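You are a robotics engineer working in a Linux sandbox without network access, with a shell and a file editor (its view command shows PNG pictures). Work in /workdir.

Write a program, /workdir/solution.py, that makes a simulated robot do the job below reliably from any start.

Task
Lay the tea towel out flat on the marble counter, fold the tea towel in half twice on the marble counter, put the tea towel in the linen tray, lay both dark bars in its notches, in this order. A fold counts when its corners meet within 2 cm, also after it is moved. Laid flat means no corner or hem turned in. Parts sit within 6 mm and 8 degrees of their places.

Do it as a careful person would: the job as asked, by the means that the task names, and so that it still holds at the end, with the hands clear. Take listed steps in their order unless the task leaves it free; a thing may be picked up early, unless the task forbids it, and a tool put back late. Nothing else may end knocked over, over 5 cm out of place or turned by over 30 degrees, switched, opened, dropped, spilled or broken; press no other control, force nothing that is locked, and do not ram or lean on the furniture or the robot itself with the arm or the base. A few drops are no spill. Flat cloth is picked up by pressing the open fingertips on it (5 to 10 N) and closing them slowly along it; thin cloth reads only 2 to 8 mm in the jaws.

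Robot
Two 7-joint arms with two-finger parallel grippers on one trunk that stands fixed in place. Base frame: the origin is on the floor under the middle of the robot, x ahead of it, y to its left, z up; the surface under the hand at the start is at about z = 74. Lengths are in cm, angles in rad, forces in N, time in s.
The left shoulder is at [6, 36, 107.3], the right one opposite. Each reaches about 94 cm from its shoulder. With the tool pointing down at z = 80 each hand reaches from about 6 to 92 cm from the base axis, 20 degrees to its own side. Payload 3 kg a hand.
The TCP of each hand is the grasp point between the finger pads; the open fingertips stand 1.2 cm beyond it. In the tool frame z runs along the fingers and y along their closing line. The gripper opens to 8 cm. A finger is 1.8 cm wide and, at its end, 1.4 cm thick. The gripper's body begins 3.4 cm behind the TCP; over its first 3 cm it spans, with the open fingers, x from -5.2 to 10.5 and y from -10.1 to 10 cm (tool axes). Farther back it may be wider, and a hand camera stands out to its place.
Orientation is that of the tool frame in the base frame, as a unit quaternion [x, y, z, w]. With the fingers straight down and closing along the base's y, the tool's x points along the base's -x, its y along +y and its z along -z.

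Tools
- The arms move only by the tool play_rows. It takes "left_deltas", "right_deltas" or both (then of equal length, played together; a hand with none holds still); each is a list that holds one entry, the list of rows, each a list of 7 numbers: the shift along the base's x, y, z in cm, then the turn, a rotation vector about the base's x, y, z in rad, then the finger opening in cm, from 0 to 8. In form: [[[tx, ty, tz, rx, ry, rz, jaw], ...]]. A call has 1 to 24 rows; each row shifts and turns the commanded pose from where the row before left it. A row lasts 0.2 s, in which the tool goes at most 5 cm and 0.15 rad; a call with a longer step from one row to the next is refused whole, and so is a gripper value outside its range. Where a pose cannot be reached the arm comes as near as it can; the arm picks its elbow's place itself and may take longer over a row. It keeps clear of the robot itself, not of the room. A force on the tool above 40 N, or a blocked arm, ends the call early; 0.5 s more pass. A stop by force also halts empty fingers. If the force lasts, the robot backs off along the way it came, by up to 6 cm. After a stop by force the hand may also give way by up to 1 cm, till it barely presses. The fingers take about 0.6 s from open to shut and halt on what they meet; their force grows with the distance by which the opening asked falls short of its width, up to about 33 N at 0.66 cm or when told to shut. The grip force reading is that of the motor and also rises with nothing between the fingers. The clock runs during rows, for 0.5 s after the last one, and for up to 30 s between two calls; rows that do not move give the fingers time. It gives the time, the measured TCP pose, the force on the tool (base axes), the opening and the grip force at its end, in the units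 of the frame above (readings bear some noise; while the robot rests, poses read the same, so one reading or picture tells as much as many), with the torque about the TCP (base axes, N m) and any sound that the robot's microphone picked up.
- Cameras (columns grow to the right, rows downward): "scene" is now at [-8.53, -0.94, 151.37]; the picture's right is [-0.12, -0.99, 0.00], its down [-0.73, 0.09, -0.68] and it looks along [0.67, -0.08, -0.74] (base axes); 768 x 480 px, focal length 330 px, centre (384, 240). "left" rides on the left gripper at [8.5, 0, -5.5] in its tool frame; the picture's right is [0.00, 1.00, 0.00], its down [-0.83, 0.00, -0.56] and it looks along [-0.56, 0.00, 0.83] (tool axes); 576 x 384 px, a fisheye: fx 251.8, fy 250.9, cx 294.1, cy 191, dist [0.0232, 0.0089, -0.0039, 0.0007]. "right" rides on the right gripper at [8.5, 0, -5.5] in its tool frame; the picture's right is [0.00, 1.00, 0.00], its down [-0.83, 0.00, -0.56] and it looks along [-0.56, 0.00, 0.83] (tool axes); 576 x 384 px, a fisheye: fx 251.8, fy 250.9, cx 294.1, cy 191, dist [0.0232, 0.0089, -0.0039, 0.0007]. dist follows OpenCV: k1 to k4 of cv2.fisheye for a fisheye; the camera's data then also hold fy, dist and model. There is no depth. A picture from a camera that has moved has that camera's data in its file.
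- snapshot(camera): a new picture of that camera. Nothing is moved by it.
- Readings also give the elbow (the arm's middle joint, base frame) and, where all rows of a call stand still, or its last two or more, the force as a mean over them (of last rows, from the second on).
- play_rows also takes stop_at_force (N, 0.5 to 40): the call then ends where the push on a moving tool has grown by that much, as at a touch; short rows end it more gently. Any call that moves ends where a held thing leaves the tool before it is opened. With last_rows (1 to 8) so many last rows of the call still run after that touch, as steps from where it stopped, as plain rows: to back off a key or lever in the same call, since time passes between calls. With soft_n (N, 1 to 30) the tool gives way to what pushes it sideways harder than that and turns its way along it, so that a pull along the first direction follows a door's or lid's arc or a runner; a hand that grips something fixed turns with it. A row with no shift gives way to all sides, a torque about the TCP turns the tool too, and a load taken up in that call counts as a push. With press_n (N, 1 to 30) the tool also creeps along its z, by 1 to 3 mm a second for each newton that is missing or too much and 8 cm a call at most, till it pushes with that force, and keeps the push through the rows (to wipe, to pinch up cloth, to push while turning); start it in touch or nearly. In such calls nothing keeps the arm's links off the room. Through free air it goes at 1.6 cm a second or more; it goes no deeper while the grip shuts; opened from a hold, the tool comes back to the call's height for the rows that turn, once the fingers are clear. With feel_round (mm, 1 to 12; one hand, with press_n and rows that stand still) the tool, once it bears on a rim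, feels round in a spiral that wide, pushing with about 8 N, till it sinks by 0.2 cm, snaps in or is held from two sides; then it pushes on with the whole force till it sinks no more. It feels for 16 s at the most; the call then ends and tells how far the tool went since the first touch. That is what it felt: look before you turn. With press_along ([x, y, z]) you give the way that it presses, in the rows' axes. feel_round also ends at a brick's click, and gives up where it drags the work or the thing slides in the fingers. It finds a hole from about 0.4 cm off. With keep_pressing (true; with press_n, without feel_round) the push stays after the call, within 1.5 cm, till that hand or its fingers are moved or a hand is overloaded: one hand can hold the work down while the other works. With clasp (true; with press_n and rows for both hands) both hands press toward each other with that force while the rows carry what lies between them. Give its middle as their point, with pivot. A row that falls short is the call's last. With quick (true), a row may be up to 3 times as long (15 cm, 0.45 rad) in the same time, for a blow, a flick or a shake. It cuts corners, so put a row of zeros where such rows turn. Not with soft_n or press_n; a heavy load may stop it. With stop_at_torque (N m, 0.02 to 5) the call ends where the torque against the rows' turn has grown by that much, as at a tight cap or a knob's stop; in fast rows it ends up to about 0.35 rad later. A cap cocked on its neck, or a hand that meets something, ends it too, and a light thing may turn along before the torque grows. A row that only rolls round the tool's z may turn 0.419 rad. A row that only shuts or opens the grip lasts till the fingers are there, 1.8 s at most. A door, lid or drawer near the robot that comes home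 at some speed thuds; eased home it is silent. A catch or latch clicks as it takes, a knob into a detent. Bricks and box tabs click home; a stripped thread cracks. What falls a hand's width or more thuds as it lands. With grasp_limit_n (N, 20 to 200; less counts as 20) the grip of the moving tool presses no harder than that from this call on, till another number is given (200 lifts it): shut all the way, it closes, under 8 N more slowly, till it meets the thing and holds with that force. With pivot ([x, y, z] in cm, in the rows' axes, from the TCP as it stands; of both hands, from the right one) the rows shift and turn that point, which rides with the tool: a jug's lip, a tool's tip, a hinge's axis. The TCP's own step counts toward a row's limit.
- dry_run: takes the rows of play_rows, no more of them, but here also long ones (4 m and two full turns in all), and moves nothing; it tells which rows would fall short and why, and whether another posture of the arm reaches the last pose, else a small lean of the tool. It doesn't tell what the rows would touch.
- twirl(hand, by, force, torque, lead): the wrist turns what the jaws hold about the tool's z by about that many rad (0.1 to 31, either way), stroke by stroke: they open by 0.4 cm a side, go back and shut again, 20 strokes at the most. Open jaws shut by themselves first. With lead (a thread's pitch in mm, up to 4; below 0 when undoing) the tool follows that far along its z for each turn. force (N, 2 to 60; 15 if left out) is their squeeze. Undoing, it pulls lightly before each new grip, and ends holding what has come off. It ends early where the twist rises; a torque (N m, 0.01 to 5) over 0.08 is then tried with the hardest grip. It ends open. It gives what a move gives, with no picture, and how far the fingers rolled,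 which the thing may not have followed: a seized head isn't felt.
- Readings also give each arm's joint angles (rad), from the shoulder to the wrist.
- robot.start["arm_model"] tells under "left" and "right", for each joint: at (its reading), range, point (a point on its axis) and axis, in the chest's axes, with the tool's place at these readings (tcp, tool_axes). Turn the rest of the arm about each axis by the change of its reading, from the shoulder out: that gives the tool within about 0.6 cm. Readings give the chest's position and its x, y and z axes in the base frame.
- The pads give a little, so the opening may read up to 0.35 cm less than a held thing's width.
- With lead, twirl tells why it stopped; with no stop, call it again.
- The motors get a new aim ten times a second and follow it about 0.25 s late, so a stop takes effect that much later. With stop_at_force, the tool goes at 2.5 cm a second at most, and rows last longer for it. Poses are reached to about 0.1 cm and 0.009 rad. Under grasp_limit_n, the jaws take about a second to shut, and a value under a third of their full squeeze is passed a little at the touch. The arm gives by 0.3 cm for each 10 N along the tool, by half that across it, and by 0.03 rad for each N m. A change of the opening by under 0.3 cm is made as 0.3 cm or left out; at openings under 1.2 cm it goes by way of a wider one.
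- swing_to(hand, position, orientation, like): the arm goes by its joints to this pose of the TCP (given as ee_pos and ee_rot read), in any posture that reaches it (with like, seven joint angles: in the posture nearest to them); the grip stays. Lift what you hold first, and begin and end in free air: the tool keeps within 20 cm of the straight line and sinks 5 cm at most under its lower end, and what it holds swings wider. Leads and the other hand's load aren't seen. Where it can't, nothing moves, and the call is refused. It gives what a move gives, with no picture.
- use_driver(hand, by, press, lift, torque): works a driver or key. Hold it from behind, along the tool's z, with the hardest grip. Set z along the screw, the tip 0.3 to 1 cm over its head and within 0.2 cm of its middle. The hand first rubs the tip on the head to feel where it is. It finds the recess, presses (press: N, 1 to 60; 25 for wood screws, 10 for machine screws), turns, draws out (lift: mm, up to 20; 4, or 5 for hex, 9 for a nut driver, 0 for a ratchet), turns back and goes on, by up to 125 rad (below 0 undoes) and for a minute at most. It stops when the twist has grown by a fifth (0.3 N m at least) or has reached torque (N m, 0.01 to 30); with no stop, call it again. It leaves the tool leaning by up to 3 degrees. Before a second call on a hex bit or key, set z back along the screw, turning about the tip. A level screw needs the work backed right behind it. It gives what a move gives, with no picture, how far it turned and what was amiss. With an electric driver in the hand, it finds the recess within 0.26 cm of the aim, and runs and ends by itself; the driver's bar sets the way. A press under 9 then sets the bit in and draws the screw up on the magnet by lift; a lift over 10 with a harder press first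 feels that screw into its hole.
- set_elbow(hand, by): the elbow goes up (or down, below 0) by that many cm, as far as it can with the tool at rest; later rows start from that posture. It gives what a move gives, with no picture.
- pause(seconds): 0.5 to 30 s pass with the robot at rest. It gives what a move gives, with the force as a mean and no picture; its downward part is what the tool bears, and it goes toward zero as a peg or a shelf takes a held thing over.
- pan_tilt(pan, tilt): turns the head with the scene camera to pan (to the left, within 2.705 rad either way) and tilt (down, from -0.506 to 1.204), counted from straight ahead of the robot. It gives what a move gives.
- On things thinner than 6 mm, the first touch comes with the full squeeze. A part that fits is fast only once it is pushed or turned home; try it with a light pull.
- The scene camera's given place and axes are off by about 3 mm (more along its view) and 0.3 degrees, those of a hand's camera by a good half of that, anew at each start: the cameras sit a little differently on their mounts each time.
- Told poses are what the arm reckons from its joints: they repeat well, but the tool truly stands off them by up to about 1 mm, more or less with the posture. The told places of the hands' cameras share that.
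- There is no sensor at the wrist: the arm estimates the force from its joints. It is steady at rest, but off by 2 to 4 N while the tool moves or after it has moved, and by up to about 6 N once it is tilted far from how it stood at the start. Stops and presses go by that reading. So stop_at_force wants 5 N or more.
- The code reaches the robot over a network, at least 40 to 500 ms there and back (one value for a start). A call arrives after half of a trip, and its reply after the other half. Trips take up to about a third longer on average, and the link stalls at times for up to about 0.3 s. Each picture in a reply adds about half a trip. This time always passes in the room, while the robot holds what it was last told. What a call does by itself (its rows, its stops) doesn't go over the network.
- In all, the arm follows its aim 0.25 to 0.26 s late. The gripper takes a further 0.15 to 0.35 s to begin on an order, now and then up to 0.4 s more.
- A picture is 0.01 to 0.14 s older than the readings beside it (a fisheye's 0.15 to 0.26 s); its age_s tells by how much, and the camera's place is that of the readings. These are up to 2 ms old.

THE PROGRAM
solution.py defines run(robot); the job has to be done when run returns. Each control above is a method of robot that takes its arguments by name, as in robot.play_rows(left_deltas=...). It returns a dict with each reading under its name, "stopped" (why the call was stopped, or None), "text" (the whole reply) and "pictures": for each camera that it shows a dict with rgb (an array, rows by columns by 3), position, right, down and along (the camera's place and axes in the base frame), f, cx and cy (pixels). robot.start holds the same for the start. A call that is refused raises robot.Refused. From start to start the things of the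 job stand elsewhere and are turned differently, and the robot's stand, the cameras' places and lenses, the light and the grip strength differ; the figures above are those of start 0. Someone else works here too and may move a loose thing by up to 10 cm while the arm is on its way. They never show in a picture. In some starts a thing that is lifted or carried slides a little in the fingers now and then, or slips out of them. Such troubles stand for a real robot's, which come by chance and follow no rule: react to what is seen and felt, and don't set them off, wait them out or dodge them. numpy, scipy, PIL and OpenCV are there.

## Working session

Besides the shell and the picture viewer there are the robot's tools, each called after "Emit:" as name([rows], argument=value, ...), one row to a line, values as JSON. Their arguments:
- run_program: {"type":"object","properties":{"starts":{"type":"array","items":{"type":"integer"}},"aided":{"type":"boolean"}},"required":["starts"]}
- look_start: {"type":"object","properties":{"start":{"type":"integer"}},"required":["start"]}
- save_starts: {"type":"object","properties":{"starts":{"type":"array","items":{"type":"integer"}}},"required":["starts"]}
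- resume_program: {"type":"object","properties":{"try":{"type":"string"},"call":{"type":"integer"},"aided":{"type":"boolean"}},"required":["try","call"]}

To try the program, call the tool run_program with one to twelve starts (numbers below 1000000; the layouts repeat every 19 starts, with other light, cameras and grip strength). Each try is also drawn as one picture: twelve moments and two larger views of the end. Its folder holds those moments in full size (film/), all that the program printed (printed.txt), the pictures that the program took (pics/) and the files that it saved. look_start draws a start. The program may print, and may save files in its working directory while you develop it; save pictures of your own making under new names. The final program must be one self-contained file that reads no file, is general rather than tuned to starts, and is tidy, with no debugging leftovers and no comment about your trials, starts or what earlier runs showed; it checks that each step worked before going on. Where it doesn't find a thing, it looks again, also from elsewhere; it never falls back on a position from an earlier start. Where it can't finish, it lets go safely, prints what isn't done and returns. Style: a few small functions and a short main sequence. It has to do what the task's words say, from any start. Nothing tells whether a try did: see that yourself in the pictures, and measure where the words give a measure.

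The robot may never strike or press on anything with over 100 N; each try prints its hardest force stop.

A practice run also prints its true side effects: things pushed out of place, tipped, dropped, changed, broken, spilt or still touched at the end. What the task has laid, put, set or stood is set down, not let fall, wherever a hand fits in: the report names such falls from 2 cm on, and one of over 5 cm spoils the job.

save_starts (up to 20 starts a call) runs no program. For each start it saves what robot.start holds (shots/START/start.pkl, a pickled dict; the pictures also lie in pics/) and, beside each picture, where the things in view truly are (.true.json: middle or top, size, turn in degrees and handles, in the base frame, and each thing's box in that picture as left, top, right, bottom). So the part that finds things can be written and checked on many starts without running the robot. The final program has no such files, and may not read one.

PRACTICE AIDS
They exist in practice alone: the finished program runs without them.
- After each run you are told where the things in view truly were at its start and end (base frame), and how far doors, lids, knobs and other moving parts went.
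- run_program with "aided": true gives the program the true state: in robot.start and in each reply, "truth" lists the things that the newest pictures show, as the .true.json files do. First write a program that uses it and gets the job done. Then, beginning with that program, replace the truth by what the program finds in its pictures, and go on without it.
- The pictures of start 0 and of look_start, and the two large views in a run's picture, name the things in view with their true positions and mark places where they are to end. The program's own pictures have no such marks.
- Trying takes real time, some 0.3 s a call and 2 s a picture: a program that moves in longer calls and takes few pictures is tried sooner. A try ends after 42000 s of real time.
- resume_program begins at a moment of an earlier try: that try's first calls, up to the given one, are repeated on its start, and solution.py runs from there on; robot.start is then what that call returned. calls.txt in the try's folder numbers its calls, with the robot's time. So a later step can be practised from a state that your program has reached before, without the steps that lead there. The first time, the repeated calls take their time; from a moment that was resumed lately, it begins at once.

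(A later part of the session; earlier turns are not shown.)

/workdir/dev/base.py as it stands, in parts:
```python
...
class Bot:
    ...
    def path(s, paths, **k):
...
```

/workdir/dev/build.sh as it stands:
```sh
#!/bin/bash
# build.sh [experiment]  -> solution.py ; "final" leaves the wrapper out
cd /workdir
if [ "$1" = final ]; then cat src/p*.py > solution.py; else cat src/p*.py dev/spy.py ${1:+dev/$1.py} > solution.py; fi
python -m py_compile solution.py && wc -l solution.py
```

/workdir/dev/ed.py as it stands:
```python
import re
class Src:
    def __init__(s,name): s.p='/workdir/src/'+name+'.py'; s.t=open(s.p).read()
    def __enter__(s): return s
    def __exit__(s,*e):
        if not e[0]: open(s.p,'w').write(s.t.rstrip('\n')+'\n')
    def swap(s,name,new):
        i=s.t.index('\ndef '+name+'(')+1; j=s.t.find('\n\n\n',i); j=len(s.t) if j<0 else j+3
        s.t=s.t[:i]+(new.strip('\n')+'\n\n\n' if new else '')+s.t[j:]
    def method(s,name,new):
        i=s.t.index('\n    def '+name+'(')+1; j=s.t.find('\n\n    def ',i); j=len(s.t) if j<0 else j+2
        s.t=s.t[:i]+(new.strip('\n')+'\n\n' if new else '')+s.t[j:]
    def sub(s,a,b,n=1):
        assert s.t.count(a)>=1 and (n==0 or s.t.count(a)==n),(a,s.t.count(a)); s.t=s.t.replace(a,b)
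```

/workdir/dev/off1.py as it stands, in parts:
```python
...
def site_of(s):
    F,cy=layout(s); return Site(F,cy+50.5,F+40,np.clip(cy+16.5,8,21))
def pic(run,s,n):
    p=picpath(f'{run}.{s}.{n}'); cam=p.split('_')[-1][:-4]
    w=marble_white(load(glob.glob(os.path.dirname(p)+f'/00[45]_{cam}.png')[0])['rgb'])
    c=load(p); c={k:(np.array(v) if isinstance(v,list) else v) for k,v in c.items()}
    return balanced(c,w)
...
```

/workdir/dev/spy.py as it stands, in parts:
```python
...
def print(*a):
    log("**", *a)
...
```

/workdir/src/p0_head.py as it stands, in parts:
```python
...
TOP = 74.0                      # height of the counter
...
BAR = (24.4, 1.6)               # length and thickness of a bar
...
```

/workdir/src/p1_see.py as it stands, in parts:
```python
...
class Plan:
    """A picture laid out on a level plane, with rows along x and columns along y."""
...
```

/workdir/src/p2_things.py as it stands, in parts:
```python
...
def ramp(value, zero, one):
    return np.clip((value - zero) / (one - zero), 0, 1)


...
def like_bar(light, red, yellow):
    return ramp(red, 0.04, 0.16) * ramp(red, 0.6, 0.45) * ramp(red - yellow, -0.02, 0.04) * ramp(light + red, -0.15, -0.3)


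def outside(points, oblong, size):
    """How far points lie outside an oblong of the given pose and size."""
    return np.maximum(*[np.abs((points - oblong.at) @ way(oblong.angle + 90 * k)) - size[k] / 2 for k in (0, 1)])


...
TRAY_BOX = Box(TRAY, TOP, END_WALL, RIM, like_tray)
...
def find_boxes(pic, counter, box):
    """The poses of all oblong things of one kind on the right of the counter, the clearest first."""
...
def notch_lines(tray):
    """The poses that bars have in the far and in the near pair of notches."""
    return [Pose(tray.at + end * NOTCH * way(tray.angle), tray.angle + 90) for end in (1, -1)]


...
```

View /workdir/v/a.png

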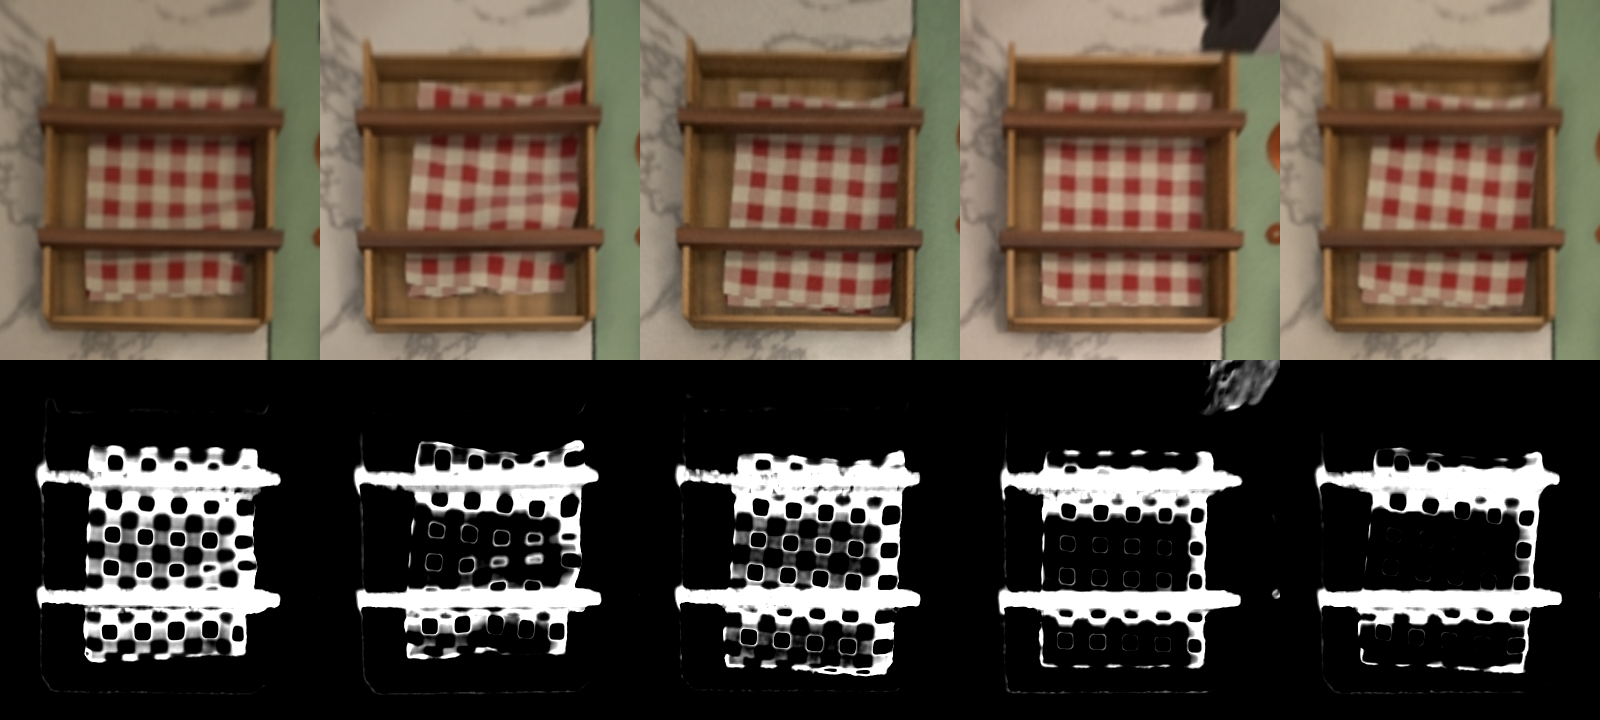

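```bash
cd /workdir && cat src/p6_bars.py && cat dev/off1.py dev/off2.py dev/off3.py
```

```text
# ---------------------------------------------------------------- the bars

def over_bar(bar, z):
    return pose(bar.at, z, bar.angle)


def take_bar(arms, bar, bottom):
    """Grip a bar by its middle and lift it, after another look from close by if it lies on the counter."""
    arms.jaw["right"] = 3.1
    if bottom == TOP:
        arms.move(right=[pose(bar.at + 4 * way(bar.angle - 90), 88, bar.angle - 90)])
        bar = fit_box(arms.look("right"), bar_box(bottom), bar)
        if not bar:
            raise Trouble("the bar is no longer where it was")
    spot = over_bar(bar, bottom + GRIP_HEIGHT)
    arms.move(right=[raised(spot, 86), raised(spot, max(79.5, spot[2] + 3))])
    if arms.feel(10, right=[spot]) and arms.at("right")[2] > spot[2] + 0.6:
        raise Trouble("something is in the fingers' way")
    arms.grip(0, "right")
    if abs(arms.opening("right") - BAR[1]) > 0.4:
        raise Trouble("the grip missed the bar")
    arms.move(step=2.5, right=[raised(spot, spot[2] + 6)])


def seat_bar(arms, line):
    """Lower the held bar into a pair of notches, feeling for them where it comes down on the rim."""
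    seated, clear = NOTCH_FLOOR + GRIP_HEIGHT, RIM + GRIP_HEIGHT + 1.2
    wiggle = [[*way(line.angle + 90) * 0.15 * x, 0, 0, 0, 0.02 * turn, 0]
              for x, turn in ((1, 0), (-2, 0), (1, 0), (0, 1), (0, -1), (0, -1), (0, 1))]
    for miss in (0, 0.35, -0.35, 0.7, -0.7, 0):
        spot = over_bar(line._replace(at=line.at + miss * way(line.angle - 90)), clear)
        height = max(clear, arms.at("right")[2])
        arms.move(step=3, right=[arms.here("right", height), raised(spot, height), spot])
        if not arms.feel(6, right=[raised(spot, seated - 0.8)]):
            break
        if arms.at("right")[2] > seated + 0.35:
            arms.press(7, right=wiggle)
        if arms.at("right")[2] < seated + 0.8:
            return
    raise Trouble("the bar does not find the notches")


def move_bar(arms, bar, bottom, line):
    """Bring a bar into a pair of notches, or else set it down on what lies under it."""
    try:
        take_bar(arms, bar, bottom)
        seat_bar(arms, line)
    except Trouble as trouble:
        print("Laying a bar again:", trouble)
        if arms.holds("right"):
            arms.feel(10, right=[arms.here("right", TOUCH)])
    arms.release(3.1, "right")


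def underside(arms, bar):
    """Touch the top of a bar that lies on the tray, and give the height of its underside."""
    arms.grip(0, "right")
    arms.move(right=[over_bar(bar, 88), over_bar(bar, 83)])
    touched = arms.feel(8, right=[over_bar(bar, TOUCH + 2)])
    bottom = arms.at("right")[2] - TOUCH + TOP - BAR[1]
    arms.rise("right")
    if not touched:
        raise Trouble("no bar is felt where one shows")
    return bottom


def mend_bar(arms, site, pic, rough, bottom, line):
    """Bring a bar that lies awry on the tray, at a known height, into a pair of notches."""
    for bar in find_boxes(pic, site, bar_box(bottom)):
        if np.linalg.norm(bar.at - rough.at) < 4.5:
            return move_bar(arms, bar, bottom, line)
    raise Trouble("a bar does not show where it is felt")


def fetch_bar(arms, site, pic, tray, line):
    """Bring a bar that lies in no notch toward the given ones: one that fell on the tray, or the nearest loose one."""
    filled = [notches for notches in notch_lines(tray) if bar_lies_in(pic, notches)]
    loose = [bar for bar in find_boxes(pic, site, bar_box(TOP)) if outside(bar.at, tray, TRAY) > 0
             and all(abs((bar.at - notches.at) @ way(tray.angle)) > 5 for notches in filled)]
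    for bar in find_boxes(pic, site, bar_box(NOTCH_FLOOR)) if len(filled + loose) < 2 else []:
        if outside(bar.at, tray, TRAY) < 0 and all(np.linalg.norm(bar.at - notches.at) > 3 for notches in filled):
            return mend_bar(arms, site, pic, bar, underside(arms, bar), line)
    if not loose:
        raise Trouble("a bar does not show")
    bar, *others = sorted(loose, key=lambda bar: bar.at[0])
    if outside(bar.at, tray, TRAY) < 3.9 or any(outside(bar.at, other, BAR) < 3 for other in others):
        return arms.stroke(5, 8, right=[pose(bar.at + (0, y), TOUCH + BAR[1], bar.angle - 90) for y in (0, 19)])
    return move_bar(arms, bar, TOP, line)


def sits_well(arms, site, pic, line):
    """Feel whether a bar is down in its notches and look whether it is on their middle; lay it again if it is not."""
    bottom = underside(arms, line)
    if abs(bottom - NOTCH_FLOOR) > 0.4:
        mend_bar(arms, site, pic, line, bottom, line)
        return False
    arms.jaw["right"] = 8
    arms.move(right=[pose(line.at + 3 * way(line.angle - 90), 90, line.angle - 90)])
    shift = bar_shift(arms.look("right"), line)
    if abs(shift) > 0.45:
        move_bar(arms, line._replace(at=line.at + shift * way(line.angle)), NOTCH_FLOOR, line)
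    return abs(shift) <= 0.45


def lay_bars(arms, site):
    """Lay a bar in each pair of notches, looking after each one."""
    for done in range(ROUNDS):
        tray, pic = see_tray(arms, site, done)
        empty = [line for line in notch_lines(tray) if not bar_lies_in(pic, line)]
        try:
            if empty:
                fetch_bar(arms, site, pic, tray, empty[0])
            elif all(sits_well(arms, site, pic, line) for line in notch_lines(tray)):
                return
        except Trouble as trouble:
            print("Looking at the bars again:", trouble)
    raise Trouble("the bars are not both in their notches")


def run(robot):
    arms = Arms(robot)
    try:
        site = survey(arms)
        stow_towel(arms, site)
        lay_bars(arms, site)
        print("The towel lies folded in the tray, under both bars.")
    except Trouble as trouble:
        print("Not done:", trouble)
        with suppress(Trouble):
            arms.release(4, *HANDS)
import sys;sys.path.insert(0,'/workdir/dev')
from tools import load,picpath,layout
import S,numpy as np,glob,os
from S import *
np.set_printoptions(precision=2,suppress=True)
def site_of(s):
    F,cy=layout(s); return Site(F,cy+50.5,F+40,np.clip(cy+16.5,8,21))
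def pic(run,s,n):
    p=picpath(f'{run}.{s}.{n}'); cam=p.split('_')[-1][:-4]
    w=marble_white(load(glob.glob(os.path.dirname(p)+f'/00[45]_{cam}.png')[0])['rgb'])
    c=load(p); c={k:(np.array(v) if isinstance(v,list) else v) for k,v in c.items()}
    return balanced(c,w)
if __name__=='__main__':
    site=site_of(548)
    sh=fit_sheet(Cloth(pic(90,548,100),site),site); print(sh.reds,skew(sh),sheet_corners(sh))
    sh0=fit_sheet(Cloth(pic(90,548,89),site),site); print(skew(sh0))
    x=site.front+20.5
    lower=with_mate(outermost(Cloth(pic(90,548,118),site,TOP+.3))+.2,(x,0))
    cl=Cloth(pic(90,548,123),site,TOP+.8); top=fit_top(cl,sh.reds,outermost(cl))
    hand=np.array([x+.1+.35,0])
    upper=with_mate(top.at(LONG/2,SHORT/2),hand+CREEP)
    P=np.vstack([lower,upper,outermost(cl)+CREEP]); print(P,top.misfit,pdist(P).max())
import sys;sys.path.insert(0,'/workdir/dev')
from off1 import *
for s in range(540,552):
    if s in (541,548): continue
    ns=sorted(int(os.path.basename(p).split('_')[0]) for p in glob.glob(f'keep/090_start{s}/pics/*_right.png'))
    p=pic(90,s,ns[-3]); site=site_of(s)
    tray=find_boxes(p,site,TRAY_BOX)[0]
    print(s,tray.at,[[ (np.round(b.at-tray.at,1).tolist(),round(b.angle)) for b in find_boxes(p,site,bar_box(z))] for z in (77.3,78.6)])
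import sys;sys.path.insert(0,'/workdir/dev')
from off1 import *
from tools import grid
ims=[]
for s in (542,544,549,550,540):
    ns=sorted(int(os.path.basename(p).split('_')[0]) for p in glob.glob(f'keep/090_start{s}/pics/*_right.png'))
    p=pic(90,s,ns[-3]); site=site_of(s)
    tray=find_boxes(p,site,TRAY_BOX)[0]
    pl=Plan(p,tray.at-(18,16),tray.at+(18,16),78.1,res=10)
    P=np.stack([pl.x,pl.y,pl.x*0+78.1],-1); u,v=project(p,P)
    rgb=cv2.remap(p['rgb'][...,::-1].copy(),u.astype('f'),v.astype('f'),1)
    lk=(like_bar(pl.light,pl.red,pl.yellow)*255).astype('u1')
    ims.append(np.vstack([rgb[::-1,::-1],cv2.cvtColor(lk[::-1,::-1].copy(),cv2.COLOR_GRAY2BGR)]))
    for line in notch_lines(tray): print(s,np.median(profile(p,line,np.arange(-7,7,.1),78.9,.3),1), np.median(profile(p,line,np.arange(-7,7,.1),78.9,1.3),1))
cv2.imwrite('v/a.png',grid(ims,5))
```

```bash
cd /workdir && cat src/p2_things.py && wc -l src/*
```

```text
Counter = namedtuple("Counter", "front left")
Pose = namedtuple("Pose", "at angle")


def commonest(values, within=0.7):
    """The value round which most of the values gather."""
    values = np.asarray(values)
    close = np.abs(values[:, None] - values) < within
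    return float(np.median(values[close[close.sum(1).argmax()]]))


def find_counter(pic):
    """The front and left edges of the marble."""
    plan = Plan(pic, (20, -80), (100, 80), TOP, res=4)
    pale = (np.abs(plan.red) < 0.13) & (np.abs(plan.yellow) < 0.1) & (plan.light > -0.85) & plan.seen
    towel = (plan.red > 0.1) & (plan.yellow < 0.2) & (plan.light + plan.red > -0.6)
    marble = largest(plan.opened(plan.closed(pale | towel, 0.8), 4))
    if marble.sum() < 1200 * plan.res ** 2:
        return None
    front = commonest(plan.x[marble.argmax(0), 0][marble.any(0)])
    rows = marble.any(1) & (plan.x[:, 0] < front + 30)
    return Counter(front, commonest(plan.y[0, -1 - marble[:, ::-1].argmax(1)][rows]))


def find_card(pics, counter):
    """Points along the foot of the printed card at the back, from the plane in which two views of its print agree."""
    across, up = np.meshgrid(np.arange(-40, 40, 0.7), np.arange(0, 18, 0.7))

    def card(s):
        foot = np.array([s[0], counter.left - 45]) + across[..., None] * way(90 + s[1])
        return np.dstack([foot + (up * np.sin(np.radians(s[2])))[..., None] * way(s[1]),
                          TOP + up * np.cos(np.radians(s[2]))])

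    def prints(s):
        views = [colours({**pic, "log": pic["log"][:250]}, card(s)) for pic in pics]
        return [np.clip(-red - yellow - 0.2, 0, 0.4) * views[0][3] * views[1][3] for _, red, yellow, _ in views]

    def discord(s):
        a, b = prints(s)
        return -(a * b).sum() / np.sqrt((a * a).sum() * (b * b).sum() + 1)

    guess = min(product(counter.front + np.arange(28, 56, 1.5), range(-24, 25, 6), (10, 25)), key=discord)
    best = minimize(discord, guess, method="Nelder-Mead", options={"initial_simplex": guess + np.eye(4, 3) * (1, 4, 6)})
    if best.fun > -0.6:
        return []
    printed = across[np.minimum(*prints(best.x)) > 0.1]
    return card(best.x)[0, (across[0] > printed.min() - 5) & (across[0] < printed.max() + 5), :2]


def ramp(value, zero, one):
    return np.clip((value - zero) / (one - zero), 0, 1)


def like_tray(light, red, yellow):
    return ramp(yellow, 0.03, 0.25) * ramp(red, -0.1, 0.05)


def like_bar(light, red, yellow):
    return ramp(red, 0.04, 0.16) * ramp(red, 0.6, 0.45) * ramp(red - yellow, -0.02, 0.04) * ramp(light + red, -0.15, -0.3)


def outside(points, oblong, size):
    """How far points lie outside an oblong of the given pose and size."""
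    return np.maximum(*[np.abs((points - oblong.at) @ way(oblong.angle + 90 * k)) - size[k] / 2 for k in (0, 1)])


Box = namedtuple("Box", "size bottom end_top side_top likeness")
TRAY_BOX = Box(TRAY, TOP, END_WALL, RIM, like_tray)


def bar_box(bottom):
    return Box(BAR, bottom, bottom + BAR[1], bottom + BAR[1], like_bar)


def fit_box(pic, box, rough):
    """The exact pose of an oblong thing, from its outline against the background, or None."""
    along, out = np.meshgrid(np.linspace(-0.4, 0.4, 31), np.arange(-0.55, 0.6, 0.1))
    camera = [(pic["position"][:2] - rough.at) @ way(rough.angle + turn) for turn in (0, 90)]
    strips = []
    for axis, sign in product((0, 1), (-1, 1)):
        z = box.bottom if sign * camera[axis] > box.size[axis] / 2 else (box.end_top, box.side_top)[axis]
        level = [sign * (box.size[axis] / 2 + out), along * box.size[1 - axis]]
        strips.append(np.dstack([level[axis], level[1 - axis], np.full_like(out, z)]))
    spots, inside = np.vstack(strips), np.vstack([0.5 - 0.5 * np.tanh(out / 0.15)] * 4)

    def misfit(s):
        points = spots @ Rotation.from_euler("z", s[2], degrees=True).as_matrix().T + [s[0], s[1], 0]
        return np.abs(box.likeness(*colours(pic, points)[:3]) - inside).mean()

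    steps = np.arange(-1.6, 1.7, 0.4)
    guess = min((np.r_[rough.at, rough.angle] + d for d in product(steps, steps, (-2, 0, 2))), key=misfit)
    best = minimize(misfit, guess, method="Nelder-Mead", options={"initial_simplex": guess + np.eye(4, 3) * (.3, .3, 1)})
    return Pose(best.x[:2], best.x[2]) if best.fun < 0.3 else None


def find_boxes(pic, counter, box):
    """The poses of all oblong things of one kind on the right of the counter, the clearest first."""
    plan = Plan(pic, (counter.front - 4, counter.left - 125), (counter.front + 60, counter.left - 35),
                (box.bottom + box.side_top) / 2, res=3)
    alike = (box.likeness(plan.light, plan.red, plan.yellow) * plan.seen * (plan.x > counter.front + 0.2)).astype("f")
    offsets = np.moveaxis(np.mgrid[-20:20.01:1 / plan.res, -20:20.01:1 / plan.res], 0, -1)
    angles, scores = np.arange(-45, 135, 3), []
    for out in (outside(offsets, Pose(0, angle), box.size) for angle in angles):
        core, flank = np.abs(out + 0.8) < 0.7, np.abs(out - 1) < 0.4
        scores.append(cv2.filter2D(alike, -1, (core / core.sum() - 0.6 * flank / flank.sum()).astype("f")))
    score, poses = np.max(scores, 0), []
    while score.max() > 0.5:
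        i, j = np.unravel_index(score.argmax(), score.shape)
        rough = Pose(np.array([plan.x[i, j], plan.y[i, j]]), angles[np.argmax([s[i, j] for s in scores])])
        score[outside(np.dstack([plan.x, plan.y]), rough, np.add(box.size, (8, 0))) < 1] = 0
        poses.append(fit_box(pic, box, rough))
    return [found for found in poses if found]


def notch_lines(tray):
    """The poses that bars have in the far and in the near pair of notches."""
    return [Pose(tray.at + end * NOTCH * way(tray.angle), tray.angle + 90) for end in (1, -1)]


def profile(pic, line, along, z, aside=0.0):
    """Brightness, redness and yellowness along a level line."""
    across = np.multiply.outer(aside + np.linspace(-0.35, 0.35, 5), way(line.angle + 90))
    level = line.at + np.multiply.outer(along, way(line.angle)) + across[:, None]
    return np.mean(colours(pic, np.dstack([level, np.full(level.shape[:2], z)]))[:3], 1)


def bar_lies_in(pic, line):
    light, red, yellow = profile(pic, line, np.arange(-7, 7, 0.1), NOTCH_FLOOR + BAR[1], 0.3)
    return np.mean((yellow > 0.15) & (red > yellow - 0.1) & (light < -0.55)) > 0.6


def bar_shift(pic, line):
    """How far the middle of a bar in its notches lies from the middle between the tray's walls."""
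    along = np.arange(-17, 17, 0.05)

    def middle(inside, length):
        steps = np.gradient(ndimage.gaussian_filter1d(inside, 3))
        score = np.where(np.abs(along - along[:, None] - length) < 0.8, steps[:, None] - steps, 0)
        return along[list(np.unravel_index(score.argmax(), score.shape))].mean()

    seen = profile(pic, line, along, NOTCH_FLOOR + BAR[1])
    light, red, _ = seen - np.median(seen[:, np.abs(along) < 7], 1, keepdims=True)
    walls = sum(profile(pic, line, along, RIM, aside)[1:].sum(0) for aside in (-2.5, 2.5))
    return middle(-np.minimum(np.hypot(light, 2 * red), 0.8), BAR[0]) - middle(np.minimum(walls, 1.2), TRAY[1])
   62 src/p0_head.py
  331 src/p1_see.py
  144 src/p2_things.py
  202 src/p3_move.py
  340 src/p4_towel.py
  199 src/p5_fold.py
  132 src/p6_bars.py
 1410 total
```

```bash
cd /workdir && cat > dev/off4.py <<'E'
import sys;sys.path.insert(0,'/workdir/dev')
from off1 import *
q=lambda v:np.percentile(v,[2,16,50,84,98])
for s in range(540,552):
    if s in (541,548): continue
    ns=sorted(int(os.path.basename(p).split('_')[0]) for p in glob.glob(f'keep/090_start{s}/pics/*_right.png'))
    p=pic(90,s,ns[-3]); site=site_of(s)
    tray=find_boxes(p,site,TRAY_BOX)[0]
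    pl=Plan(p,tray.at-(18,16),tray.at+(18,16),78.5,res=10)
    P=np.dstack([pl.x,pl.y])
    bar=np.zeros(pl.x.shape,bool); near=bar.copy()
    for l in notch_lines(tray):
        bar|=outside(P,l,(16,1.0))<0; near|=outside(P,l,(30,3.5))<0
    rest=(outside(P,tray,(24,19))<0)&~near
    lk=like_bar(pl.light,pl.red,pl.yellow)
    bad=rest&(lk>.5)
    print(s,'bar  l',q(pl.light[bar]),'r',q(pl.red[bar]),'y',q(pl.yellow[bar]),'r-y',q((pl.red-pl.yellow)[bar]))
    if bad.sum()>50: print('   bad %.2f l'%(bad.sum()/rest.sum()),q(pl.light[bad]),'r',q(pl.red[bad]),'y',q(pl.yellow[bad]),'r-y',q((pl.red-pl.yellow)[bad]))
E
python3 dev/off4.py; cat dev/S.py; ls shots | wc -l; ls dev
```

```text
540 bar  l [-1.02 -0.92 -0.82 -0.7  -0.63] r [0.26 0.31 0.34 0.38 0.45] y [0.18 0.21 0.26 0.31 0.35] r-y [0.03 0.06 0.09 0.11 0.18]
   bad 0.12 l [-1.37 -1.09 -0.86 -0.57 -0.43] r [0.14 0.19 0.27 0.39 0.5 ] y [0.04 0.06 0.12 0.18 0.27] r-y [0.02 0.06 0.13 0.27 0.42]
542 bar  l [-1.24 -1.12 -1.   -0.92 -0.89] r [0.3  0.33 0.35 0.38 0.47] y [0.21 0.24 0.27 0.31 0.36] r-y [0.01 0.06 0.08 0.1  0.18]
   bad 0.33 l [-1.48 -1.02 -0.6  -0.45 -0.4 ] r [0.13 0.18 0.24 0.39 0.51] y [0.04 0.06 0.07 0.13 0.28] r-y [0.03 0.09 0.15 0.29 0.43]
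543 bar  l [-1.01 -0.94 -0.84 -0.69 -0.61] r [0.28 0.31 0.34 0.37 0.44] y [0.16 0.21 0.25 0.29 0.32] r-y [0.04 0.07 0.09 0.12 0.17]
   bad 0.12 l [-1.34 -1.14 -0.79 -0.55 -0.43] r [0.12 0.18 0.24 0.38 0.5 ] y [0.02 0.05 0.09 0.18 0.3 ] r-y [0.02 0.06 0.14 0.26 0.41]
544 bar  l [-1.08 -0.99 -0.89 -0.81 -0.73] r [0.3  0.33 0.36 0.39 0.44] y [0.19 0.23 0.27 0.31 0.36] r-y [0.03 0.07 0.09 0.11 0.16]
   bad 0.16 l [-1.35 -1.02 -0.71 -0.51 -0.42] r [0.14 0.2  0.27 0.42 0.51] y [0.02 0.05 0.08 0.15 0.25] r-y [0.02 0.08 0.16 0.34 0.45]
545 bar  l [-1.01 -0.91 -0.8  -0.7  -0.63] r [0.25 0.29 0.33 0.37 0.42] y [0.14 0.19 0.24 0.3  0.37] r-y [0.03 0.06 0.09 0.11 0.13]
   bad 0.11 l [-1.35 -1.07 -0.85 -0.57 -0.43] r [0.14 0.18 0.25 0.38 0.5 ] y [0.03 0.07 0.12 0.17 0.26] r-y [0.02 0.05 0.13 0.26 0.41]
546 bar  l [-1.16 -1.06 -0.93 -0.82 -0.73] r [0.28 0.31 0.34 0.38 0.43] y [0.18 0.22 0.27 0.32 0.38] r-y [0.02 0.05 0.07 0.1  0.13]
   bad 0.16 l [-1.41 -1.05 -0.75 -0.52 -0.41] r [0.15 0.19 0.25 0.4  0.5 ] y [0.04 0.05 0.09 0.15 0.25] r-y [0.03 0.08 0.14 0.3  0.42]
547 bar  l [-1.07 -0.97 -0.85 -0.72 -0.66] r [0.27 0.31 0.34 0.38 0.41] y [0.17 0.21 0.27 0.31 0.36] r-y [0.02 0.05 0.08 0.1  0.13]
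   bad 0.10 l [-1.41 -1.08 -0.79 -0.53 -0.42] r [0.14 0.18 0.25 0.39 0.5 ] y [0.02 0.07 0.12 0.18 0.29] r-y [0.02 0.05 0.12 0.29 0.42]
549 bar  l [-1.19 -1.08 -0.93 -0.83 -0.77] r [0.3  0.32 0.34 0.38 0.43] y [0.2  0.23 0.26 0.31 0.38] r-y [0.   0.05 0.08 0.1  0.14]
   bad 0.19 l [-1.32 -1.01 -0.71 -0.51 -0.41] r [0.13 0.18 0.24 0.4  0.51] y [0.03 0.05 0.07 0.11 0.22] r-y [0.03 0.09 0.15 0.34 0.44]
550 bar  l [-1.07 -0.95 -0.83 -0.69 -0.55] r [0.2  0.29 0.33 0.37 0.49] y [0.14 0.19 0.23 0.28 0.33] r-y [0.04 0.07 0.09 0.12 0.25]
   bad 0.16 l [-1.45 -1.17 -0.81 -0.56 -0.42] r [0.14 0.18 0.26 0.4  0.5 ] y [0.03 0.06 0.11 0.22 0.37] r-y [0.02 0.05 0.12 0.27 0.43]
551 bar  l [-1.13 -1.04 -0.91 -0.81 -0.73] r [0.28 0.3  0.33 0.37 0.41] y [0.17 0.21 0.25 0.3  0.34] r-y [0.03 0.06 0.08 0.11 0.13]
   bad 0.18 l [-1.42 -1.03 -0.72 -0.5  -0.41] r [0.13 0.18 0.24 0.4  0.5 ] y [0.03 0.04 0.07 0.12 0.26] r-y [0.03 0.09 0.15 0.32 0.44]
# the sources as a module
import glob as _g
exec(''.join(open(f).read() for f in sorted(_g.glob('/workdir/src/p*.py'))))
19
S.py
b1.py
base.py
build.sh
c1.py
c2.py
c3.py
chir.py
cq.py
crop.py
droop.py
dry.py
e1.py
e10.py
e2.py
e3.py
e4.py
e5.py
e6.py
e7.py
e8.py
e9.py
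ears.pkl
ed.py
endv.py
f1.py
f1q.py
f2.py
f2q.py
f3.py
f4.py
f5.py
f6.py
f7.py
f8.py
f9.py
f9q.py
film.py
flats.pkl
flats.py
fq.py
g1.py
g2.py
g3.py
g4.py
gapq.py
gapq2.py
h1.py
h2.py
h3.py
h4.py
hang.py
hangq.py
i1.py
i2.py
i3.py
j.py
jj.py
jq.py
jsite.py
jv.sh
jview.py
k1.py
l9.npy
lapq.py
lapq2.py
last.py
layq.py
lays.py
ll.sh
m1q.py
mate2.py
mateq.py
off1.py
off2.py
off3.py
off4.py
packv.py
pics.py
pinches.py
pq.py
pstat.py
qq.py
r1.py
rawv.py
sheet.py
sites.py
skq.py
smoke.py
smoke2.py
smoke3.py
smoke4.py
spy.py
stops.py
story.py
stripv.py
swe.py
swq.py
t1.py
t2.py
t3.py
t4.py
t5.py
t_bar.py
t_card.py
t_corner.py
t_ear.py
t_ear2.py
t_ear3.py
t_ear4.py
t_edge.py
t_end.py
t_front.py
t_l9.py
t_layers.py
t_left.py
t_lies.py
t_lies2.py
t_pack.py
t_rows.py
t_sheet.py
t_sheet2.py
t_sheet3.py
t_shift.py
t_top.py
t_tray.py
tails.py
tips.py
tonev.py
tools.py
trayc.py
trayv.py
tri.py
triq.py
trq.py
tt.py
tuckq.py
tv.py
tv.sh
var.sh
x1.py
x10.py
x11.py
x12.py
x13.py
x14.py
x2.py
x3.py
x4.py
x5.py
x6.py
x7.py
x8.py
x9.py
z1.py
zc.py
zq.py
```

```bash
cd /workdir && python3 - <<'E'
import sys; sys.path.insert(0,'dev')
from ed import Src
with Src('p2_things') as s:
    s.sub('''def outside(points''','''def like_bar_on_towel(light, red, yellow):
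    return like_bar(light, red, yellow) * ramp(yellow, 0.1, 0.18) * ramp(red - yellow, 0.25, 0.17)


def outside(points''')
    s.sub("bottom + BAR[1], like_bar)","bottom + BAR[1], like_bar if bottom == TOP else like_bar_on_towel)")
E
python3 dev/off2.py; cat dev/b1.py; cat src/p3_move.py
```

```text
540 [ 68.36 -41.81] [[([-6.4, 0.4], 90), ([5.5, -0.3], 90)], [([-7.2, -0.9], 90), ([4.2, -0.7], 90)]]
542 [ 73.77 -37.56] [[([-6.3, -0.3], 90), ([5.5, -0.4], 89)], [([-7.1, 1.2], 89), ([4.2, -0.7], 89)]]
543 [ 67.7  -52.01] [[([-6.3, 0.3], 90), ([5.5, -0.4], 91)], [([-7.1, 1.0], 90), ([4.3, -0.7], 91)]]
544 [ 69.09 -36.96] [[([-6.3, 0.4], 90), ([5.6, -0.1], 91)], [([-7.2, 1.0], 90), ([4.3, -0.5], 91)]]
545 [ 78.67 -37.08] [[([-6.1, -0.5], 90), ([5.8, -0.3], 90)], [([-6.9, -0.9], 90), ([4.5, -0.6], 90)]]
546 [ 73.1  -32.34] [[([-6.3, -0.5], 90), ([5.7, -0.3], 91)], [([-7.1, -0.8], 90), ([4.4, -0.6], 90)]]
547 [ 78.58 -32.01] [[([-6.2, -0.3], 91), ([5.7, -0.2], 90)], [([-7.0, -0.7], 91), ([4.4, -0.6], 90)]]
549 [ 67.31 -42.32] [[([-6.2, -0.2], 90), ([5.7, 0.6], 88)], [([-7.0, -0.6], 89), ([4.4, -0.7], 90)]]
550 [ 73.22 -41.85] [[([-6.5, -0.4], 90), ([5.3, -0.6], 90)], [([-7.3, -0.5], 90), ([4.1, -0.6], 90)]]
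551 [ 73.8  -47.25] [[([-6.3, 0.0], 90), ([5.7, -0.1], 91)], [([-7.1, -0.8], 90), ([4.4, -0.5], 91)]]
# bars alone, with pictures of the held bar
_feel = Arms.feel
def feel(self, force, **paths):
    if sys._getframe(1).f_code.co_name == "seat_bar": self.look("right"); self.look("scene")
    return _feel(self, force, **paths)
Arms.feel = feel
ROUNDS = 7
def trial(robot):
    arms = Arms(robot); site = survey(arms)
    arms.move(left=[parked(site, "left")])
    lay_bars(arms, site)


# ---------------------------------------------------------------- moving

def pose(at, z, yaw, lean=0.0, pitch=0.0):
    """A hand's pose: it faces the heading yaw; its fingers point down, but to the right by lean and ahead by pitch."""
    return np.array([at[0], at[1], z, yaw, lean, pitch], float)


def raised(spot, z):
    return pose(spot, z, *spot[3:])


def reach(hand, at):
    return np.linalg.norm(at[:2] - SHOULDER[hand][:2])


def wrist_turn(hand, yaw):
    """The heading as it lies within the hand's turning range."""
    return (yaw - MID_YAW[hand] + 180) % 360 - 180 + MID_YAW[hand]


Edge = namedtuple("Edge", "at along inward dip", defaults=[0.0])


def over(hand, edge, z):
    """The pose over a point of an edge, with the jaws across it and tilted down outside it by its dip."""
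    return pose(edge.at, z, wrist_turn(hand, heading(edge.along)), -edge.dip * left_of(edge.along) @ edge.inward)


def orientation(hand, spot):
    """The tool's orientation for a pose, tipped outward where the arm is too short for it and inward where cramped."""
    out, angles = spot[:3] - SHOULDER[hand], np.arange(-40, 80) * 0.015
    turn = Rotation.from_euler("xyz", [-spot[4], -spot[5], spot[3]], degrees=True) * DOWN
    tips = Rotation.from_rotvec(np.outer(angles, unit([out[1], -out[0], 0]))) * turn
    fingers = tips.apply([0, 0, 1])
    wrist = out - 20.7 * fingers
    along = (wrist * fingers).sum(1)
    stretch = np.hypot(along, np.linalg.norm(wrist - along[:, None] * fingers, axis=1) - 8.8)
    strain = np.abs(stretch - np.clip(stretch, 27, 70))
    return tips[int(np.argmin(strain + 0.5 * np.abs(angles)))]


class Arms:
    """Both arms and the cameras."""

    def __init__(self, robot):
        self.robot, self.state = robot, dict(robot.start)
        self.jaw = {hand: self.opening(hand) for hand in HANDS}
        self.white = {}

    def at(self, hand):
        return np.array(self.state[hand + "_ee_pos"], float)

    def turn(self, hand):
        return Rotation.from_quat(self.state[hand + "_ee_rot"])

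    def here(self, hand, z=None):
        """The upright pose nearest to the hand's, at height z if that is given."""
        q = (self.turn(hand) * DOWN.inv()).as_quat()
        yaw = wrist_turn(hand, np.degrees(2 * np.arctan2(q[2], q[3])))
        return pose(self.at(hand), z or self.at(hand)[2], yaw)

    def aloft(self, hand, z):
        """The upright pose over the hand, at height z or more."""
        x, y, height, yaw = self.here(hand)[:4]
        return pose((max(x, NEAREST), y), max(z, height), yaw)

    def opening(self, hand):
        return min(self.state[hand + "_opening"], 8.0)

    def holds(self, hand):
        return self.jaw[hand] == 0 and self.opening(hand) > 0.06

    def play(self, rows, **options):
        """Play rows for one or both hands and tell whether they were cut short."""
        for first in range(0, max(map(len, rows.values()), default=0), 24):
            deltas = {hand + "_deltas": [np.asarray(r[first:first + 24], float).tolist()] for hand, r in rows.items()}
            try:
                self.state.update(self.robot.play_rows(**deltas, **options))
            except self.robot.Refused as refusal:
                raise Trouble(f"a move was refused: {refusal}") from refusal
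            if self.state["stopped"]:
                return True
        return False

    def leg(self, hand, start, turn, end, count):
        """The rows that take a hand from a pose, held at the given turn, to another."""
        extra = (turn * orientation(hand, start).inv()).as_rotvec()
        turns = Rotation.concatenate([Rotation.from_rotvec(extra * (1 - s)) * orientation(hand, start + (end - start) * s)
                                      for s in np.linspace(0, 1, count + 1)])
        shift = np.tile((end - start)[:3] / count, (count, 1))
        return np.c_[shift, (turns[1:] * turns[:-1].inv()).as_rotvec(), np.full(count, self.jaw[hand])]

    def rows(self, paths, step):
        """The rows that take the hands through their lists of poses together."""
        rows, starts = {hand: [] for hand in paths}, {hand: (self.here(hand), self.turn(hand)) for hand in paths}
        for ends in zip(*paths.values()):
            count, excess = 1, 2
            while excess > 1 and count < 200:
                legs = {hand: self.leg(hand, *starts[hand], end, count) for hand, end in zip(paths, ends)}
                excess = max(np.linalg.norm(leg[:, :6].reshape(-1, 2, 3) / [[step], [0.145]], axis=2).max()
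                             for leg in legs.values())
                count = int(np.ceil(count * excess))
            for hand, end in zip(paths, ends):
                rows[hand] += list(legs[hand])
                starts[hand] = end, orientation(hand, end)
        return rows

    def move(self, step=4.8, **paths):
        """Move the hands through their lists of poses, by at most step in a row."""
        laden = [hand for hand in paths if self.holds(hand)]
        if self.play(self.rows(paths, step)):
            raise Trouble(self.state["stopped"].split(";")[0])
        for hand, path in paths.items():
            if np.linalg.norm(self.at(hand) - path[-1][:3]) > 1.5:
                raise Trouble(f"the {hand} hand did not get where it was sent")
            if hand in laden and not self.holds(hand):
                raise Trouble(f"the {hand} hand has lost what it held")

    def feel(self, force, **paths):
        """Move slowly and tell whether a push of that force ended the move."""
        return self.play(self.rows(paths, 0.5), stop_at_force=force)

    def shift(self, **ways):
        """Shift the hands as they are turned."""
        count = 1 + int(max(map(np.linalg.norm, ways.values())) / 2.5)
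        self.play({hand: [[*np.divide(by, count), 0, 0, 0, self.jaw[hand]]] * count for hand, by in ways.items()})

    def grip(self, width, *hands):
        self.jaw.update(dict.fromkeys(hands, width))
        self.shift(**dict.fromkeys(hands, (0, 0, 0)))

    def press(self, force, **steps):
        """Bear down on what lies under the fingertips, then go on through rows while pressing.

        The push is lighter near the shoulder, where the arm is stiff and a sliding fingertip judders.
        """
        if min(reach(hand, self.at(hand)) for hand in steps) < CRAMPED - 3:
            force = min(force, 6)
        steps = {hand: [[0] * 6 + [self.jaw[hand]]] * 4 + rows for hand, rows in steps.items()}
        for first in range(0, max(map(len, steps.values())), 24):
            self.play({hand: rows[first:first + 24] for hand, rows in steps.items()}, press_n=force)

    def touch_down(self, **spots):
        """Bring the hands to just over their poses, or to whatever the fingertips meet first."""
        self.move(**{hand: [raised(spot, max(self.at(hand)[2] - 4, 80.5)), raised(spot, 80.5)] for hand, spot in spots.items()})
        self.feel(10, **{hand: [raised(spot, spot[2] + 0.8)] for hand, spot in spots.items()})

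    def pinch(self, width, **edges):
        """Press the open fingertips on the cloth and close them along it, farther in if they catch nothing.

        One finger sweeps an edge inward against the other. Where an edge has no inward, both close alike.
        """
        widths, step = np.linspace(width, 1.4, round((width - 1.4) / 0.6) + 1, retstep=True)
        for beyond, dip in ((2, 0), (1.3, 2), (-0.3, 0)):
            self.jaw.update(dict.fromkeys(edges, width))
            self.touch_down(**{hand: over(hand, Edge(at + (width / 2 - beyond) * inward, along, inward, max(dip, least)), TOUCH)
                               for hand, (at, along, inward, least) in edges.items()})
            self.press(PUSH, **{hand: [[*edge.inward * -step / 2, 0, 0, 0, 0, w] for w in widths[1:]]
                                for hand, edge in edges.items()})
            self.grip(0, *edges)
            edges = {hand: edge for hand, edge in edges.items() if not self.holds(hand)}
            if not edges:
                return
        raise Trouble("the pinch caught no cloth")

    def rise(self, *hands, z=88):
        self.move(**{hand: [self.here(hand, max(81.5, self.at(hand)[2])), self.aloft(hand, z)] for hand in hands})

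    def release(self, width, *hands):
        self.grip(width, *hands)
        self.rise(*hands)

    def stroke(self, force, width, **paths):
        """Press the fingertips on something at the first of some poses and slide it through the others."""
        self.grip(width, *paths)
        self.move(**{hand: [raised(path[0], 88)] for hand, path in paths.items()})
        self.touch_down(**{hand: path[0] for hand, path in paths.items()})
        self.press(force, **self.rows({hand: [raised(spot, self.at(hand)[2]) for spot in path[1:]]
                                       for hand, path in paths.items()}, 0.6))
        self.rise(*paths)

    def untwist(self, hand):
        """Bring an arm whose joints have wandered back to its plain posture, with the hand where it is."""
        if abs(self.state[hand + "_joint angles"][2]) > 0.8:
            with suppress(self.robot.Refused):
                self.state.update(self.robot.swing_to(hand=hand, position=self.at(hand).tolist(), like=POSTURE,
                                                      orientation=self.turn(hand).as_quat().tolist()))

    def attempts(self, count):
        """Count attempts for as long as there is time for them."""
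        return takewhile(lambda _: self.state["t"] < PATIENCE, range(count))

    def rest(self, seconds):
        self.state.update(self.robot.pause(seconds=seconds))

    def look(self, camera):
        pic = self.robot.snapshot(camera=camera)["pictures"][camera]
        if camera not in self.white:
            self.white[camera] = marble_white(pic["rgb"])
        return balanced(pic, self.white[camera])
```

```bash
cd /workdir && dev/build.sh b1 && python3 -c "import ast;ast.parse(open('solution.py').read())" && cat dev/ll.sh
```

```text
1525 solution.py
#!/bin/bash
# ll.sh run start from to [width]: log lines of these calls, shortened
awk -v a=$3 -v b=$4 '/^[0-9]/{n=$1} n>=a&&n<=b' /workdir/runs/$(printf %03d $1)_start$2/log.txt | sed -E "s/ J[lr]\[[^]]*\]/${J:+&}/g; s/^([0-9]+ \[[0-9]+\] )([a-z_]+>)*([a-z_]+>[a-z_]+>[a-z_]+)/\1\3/; s/stopped in row//" | cut -c1-${5:-170}
```

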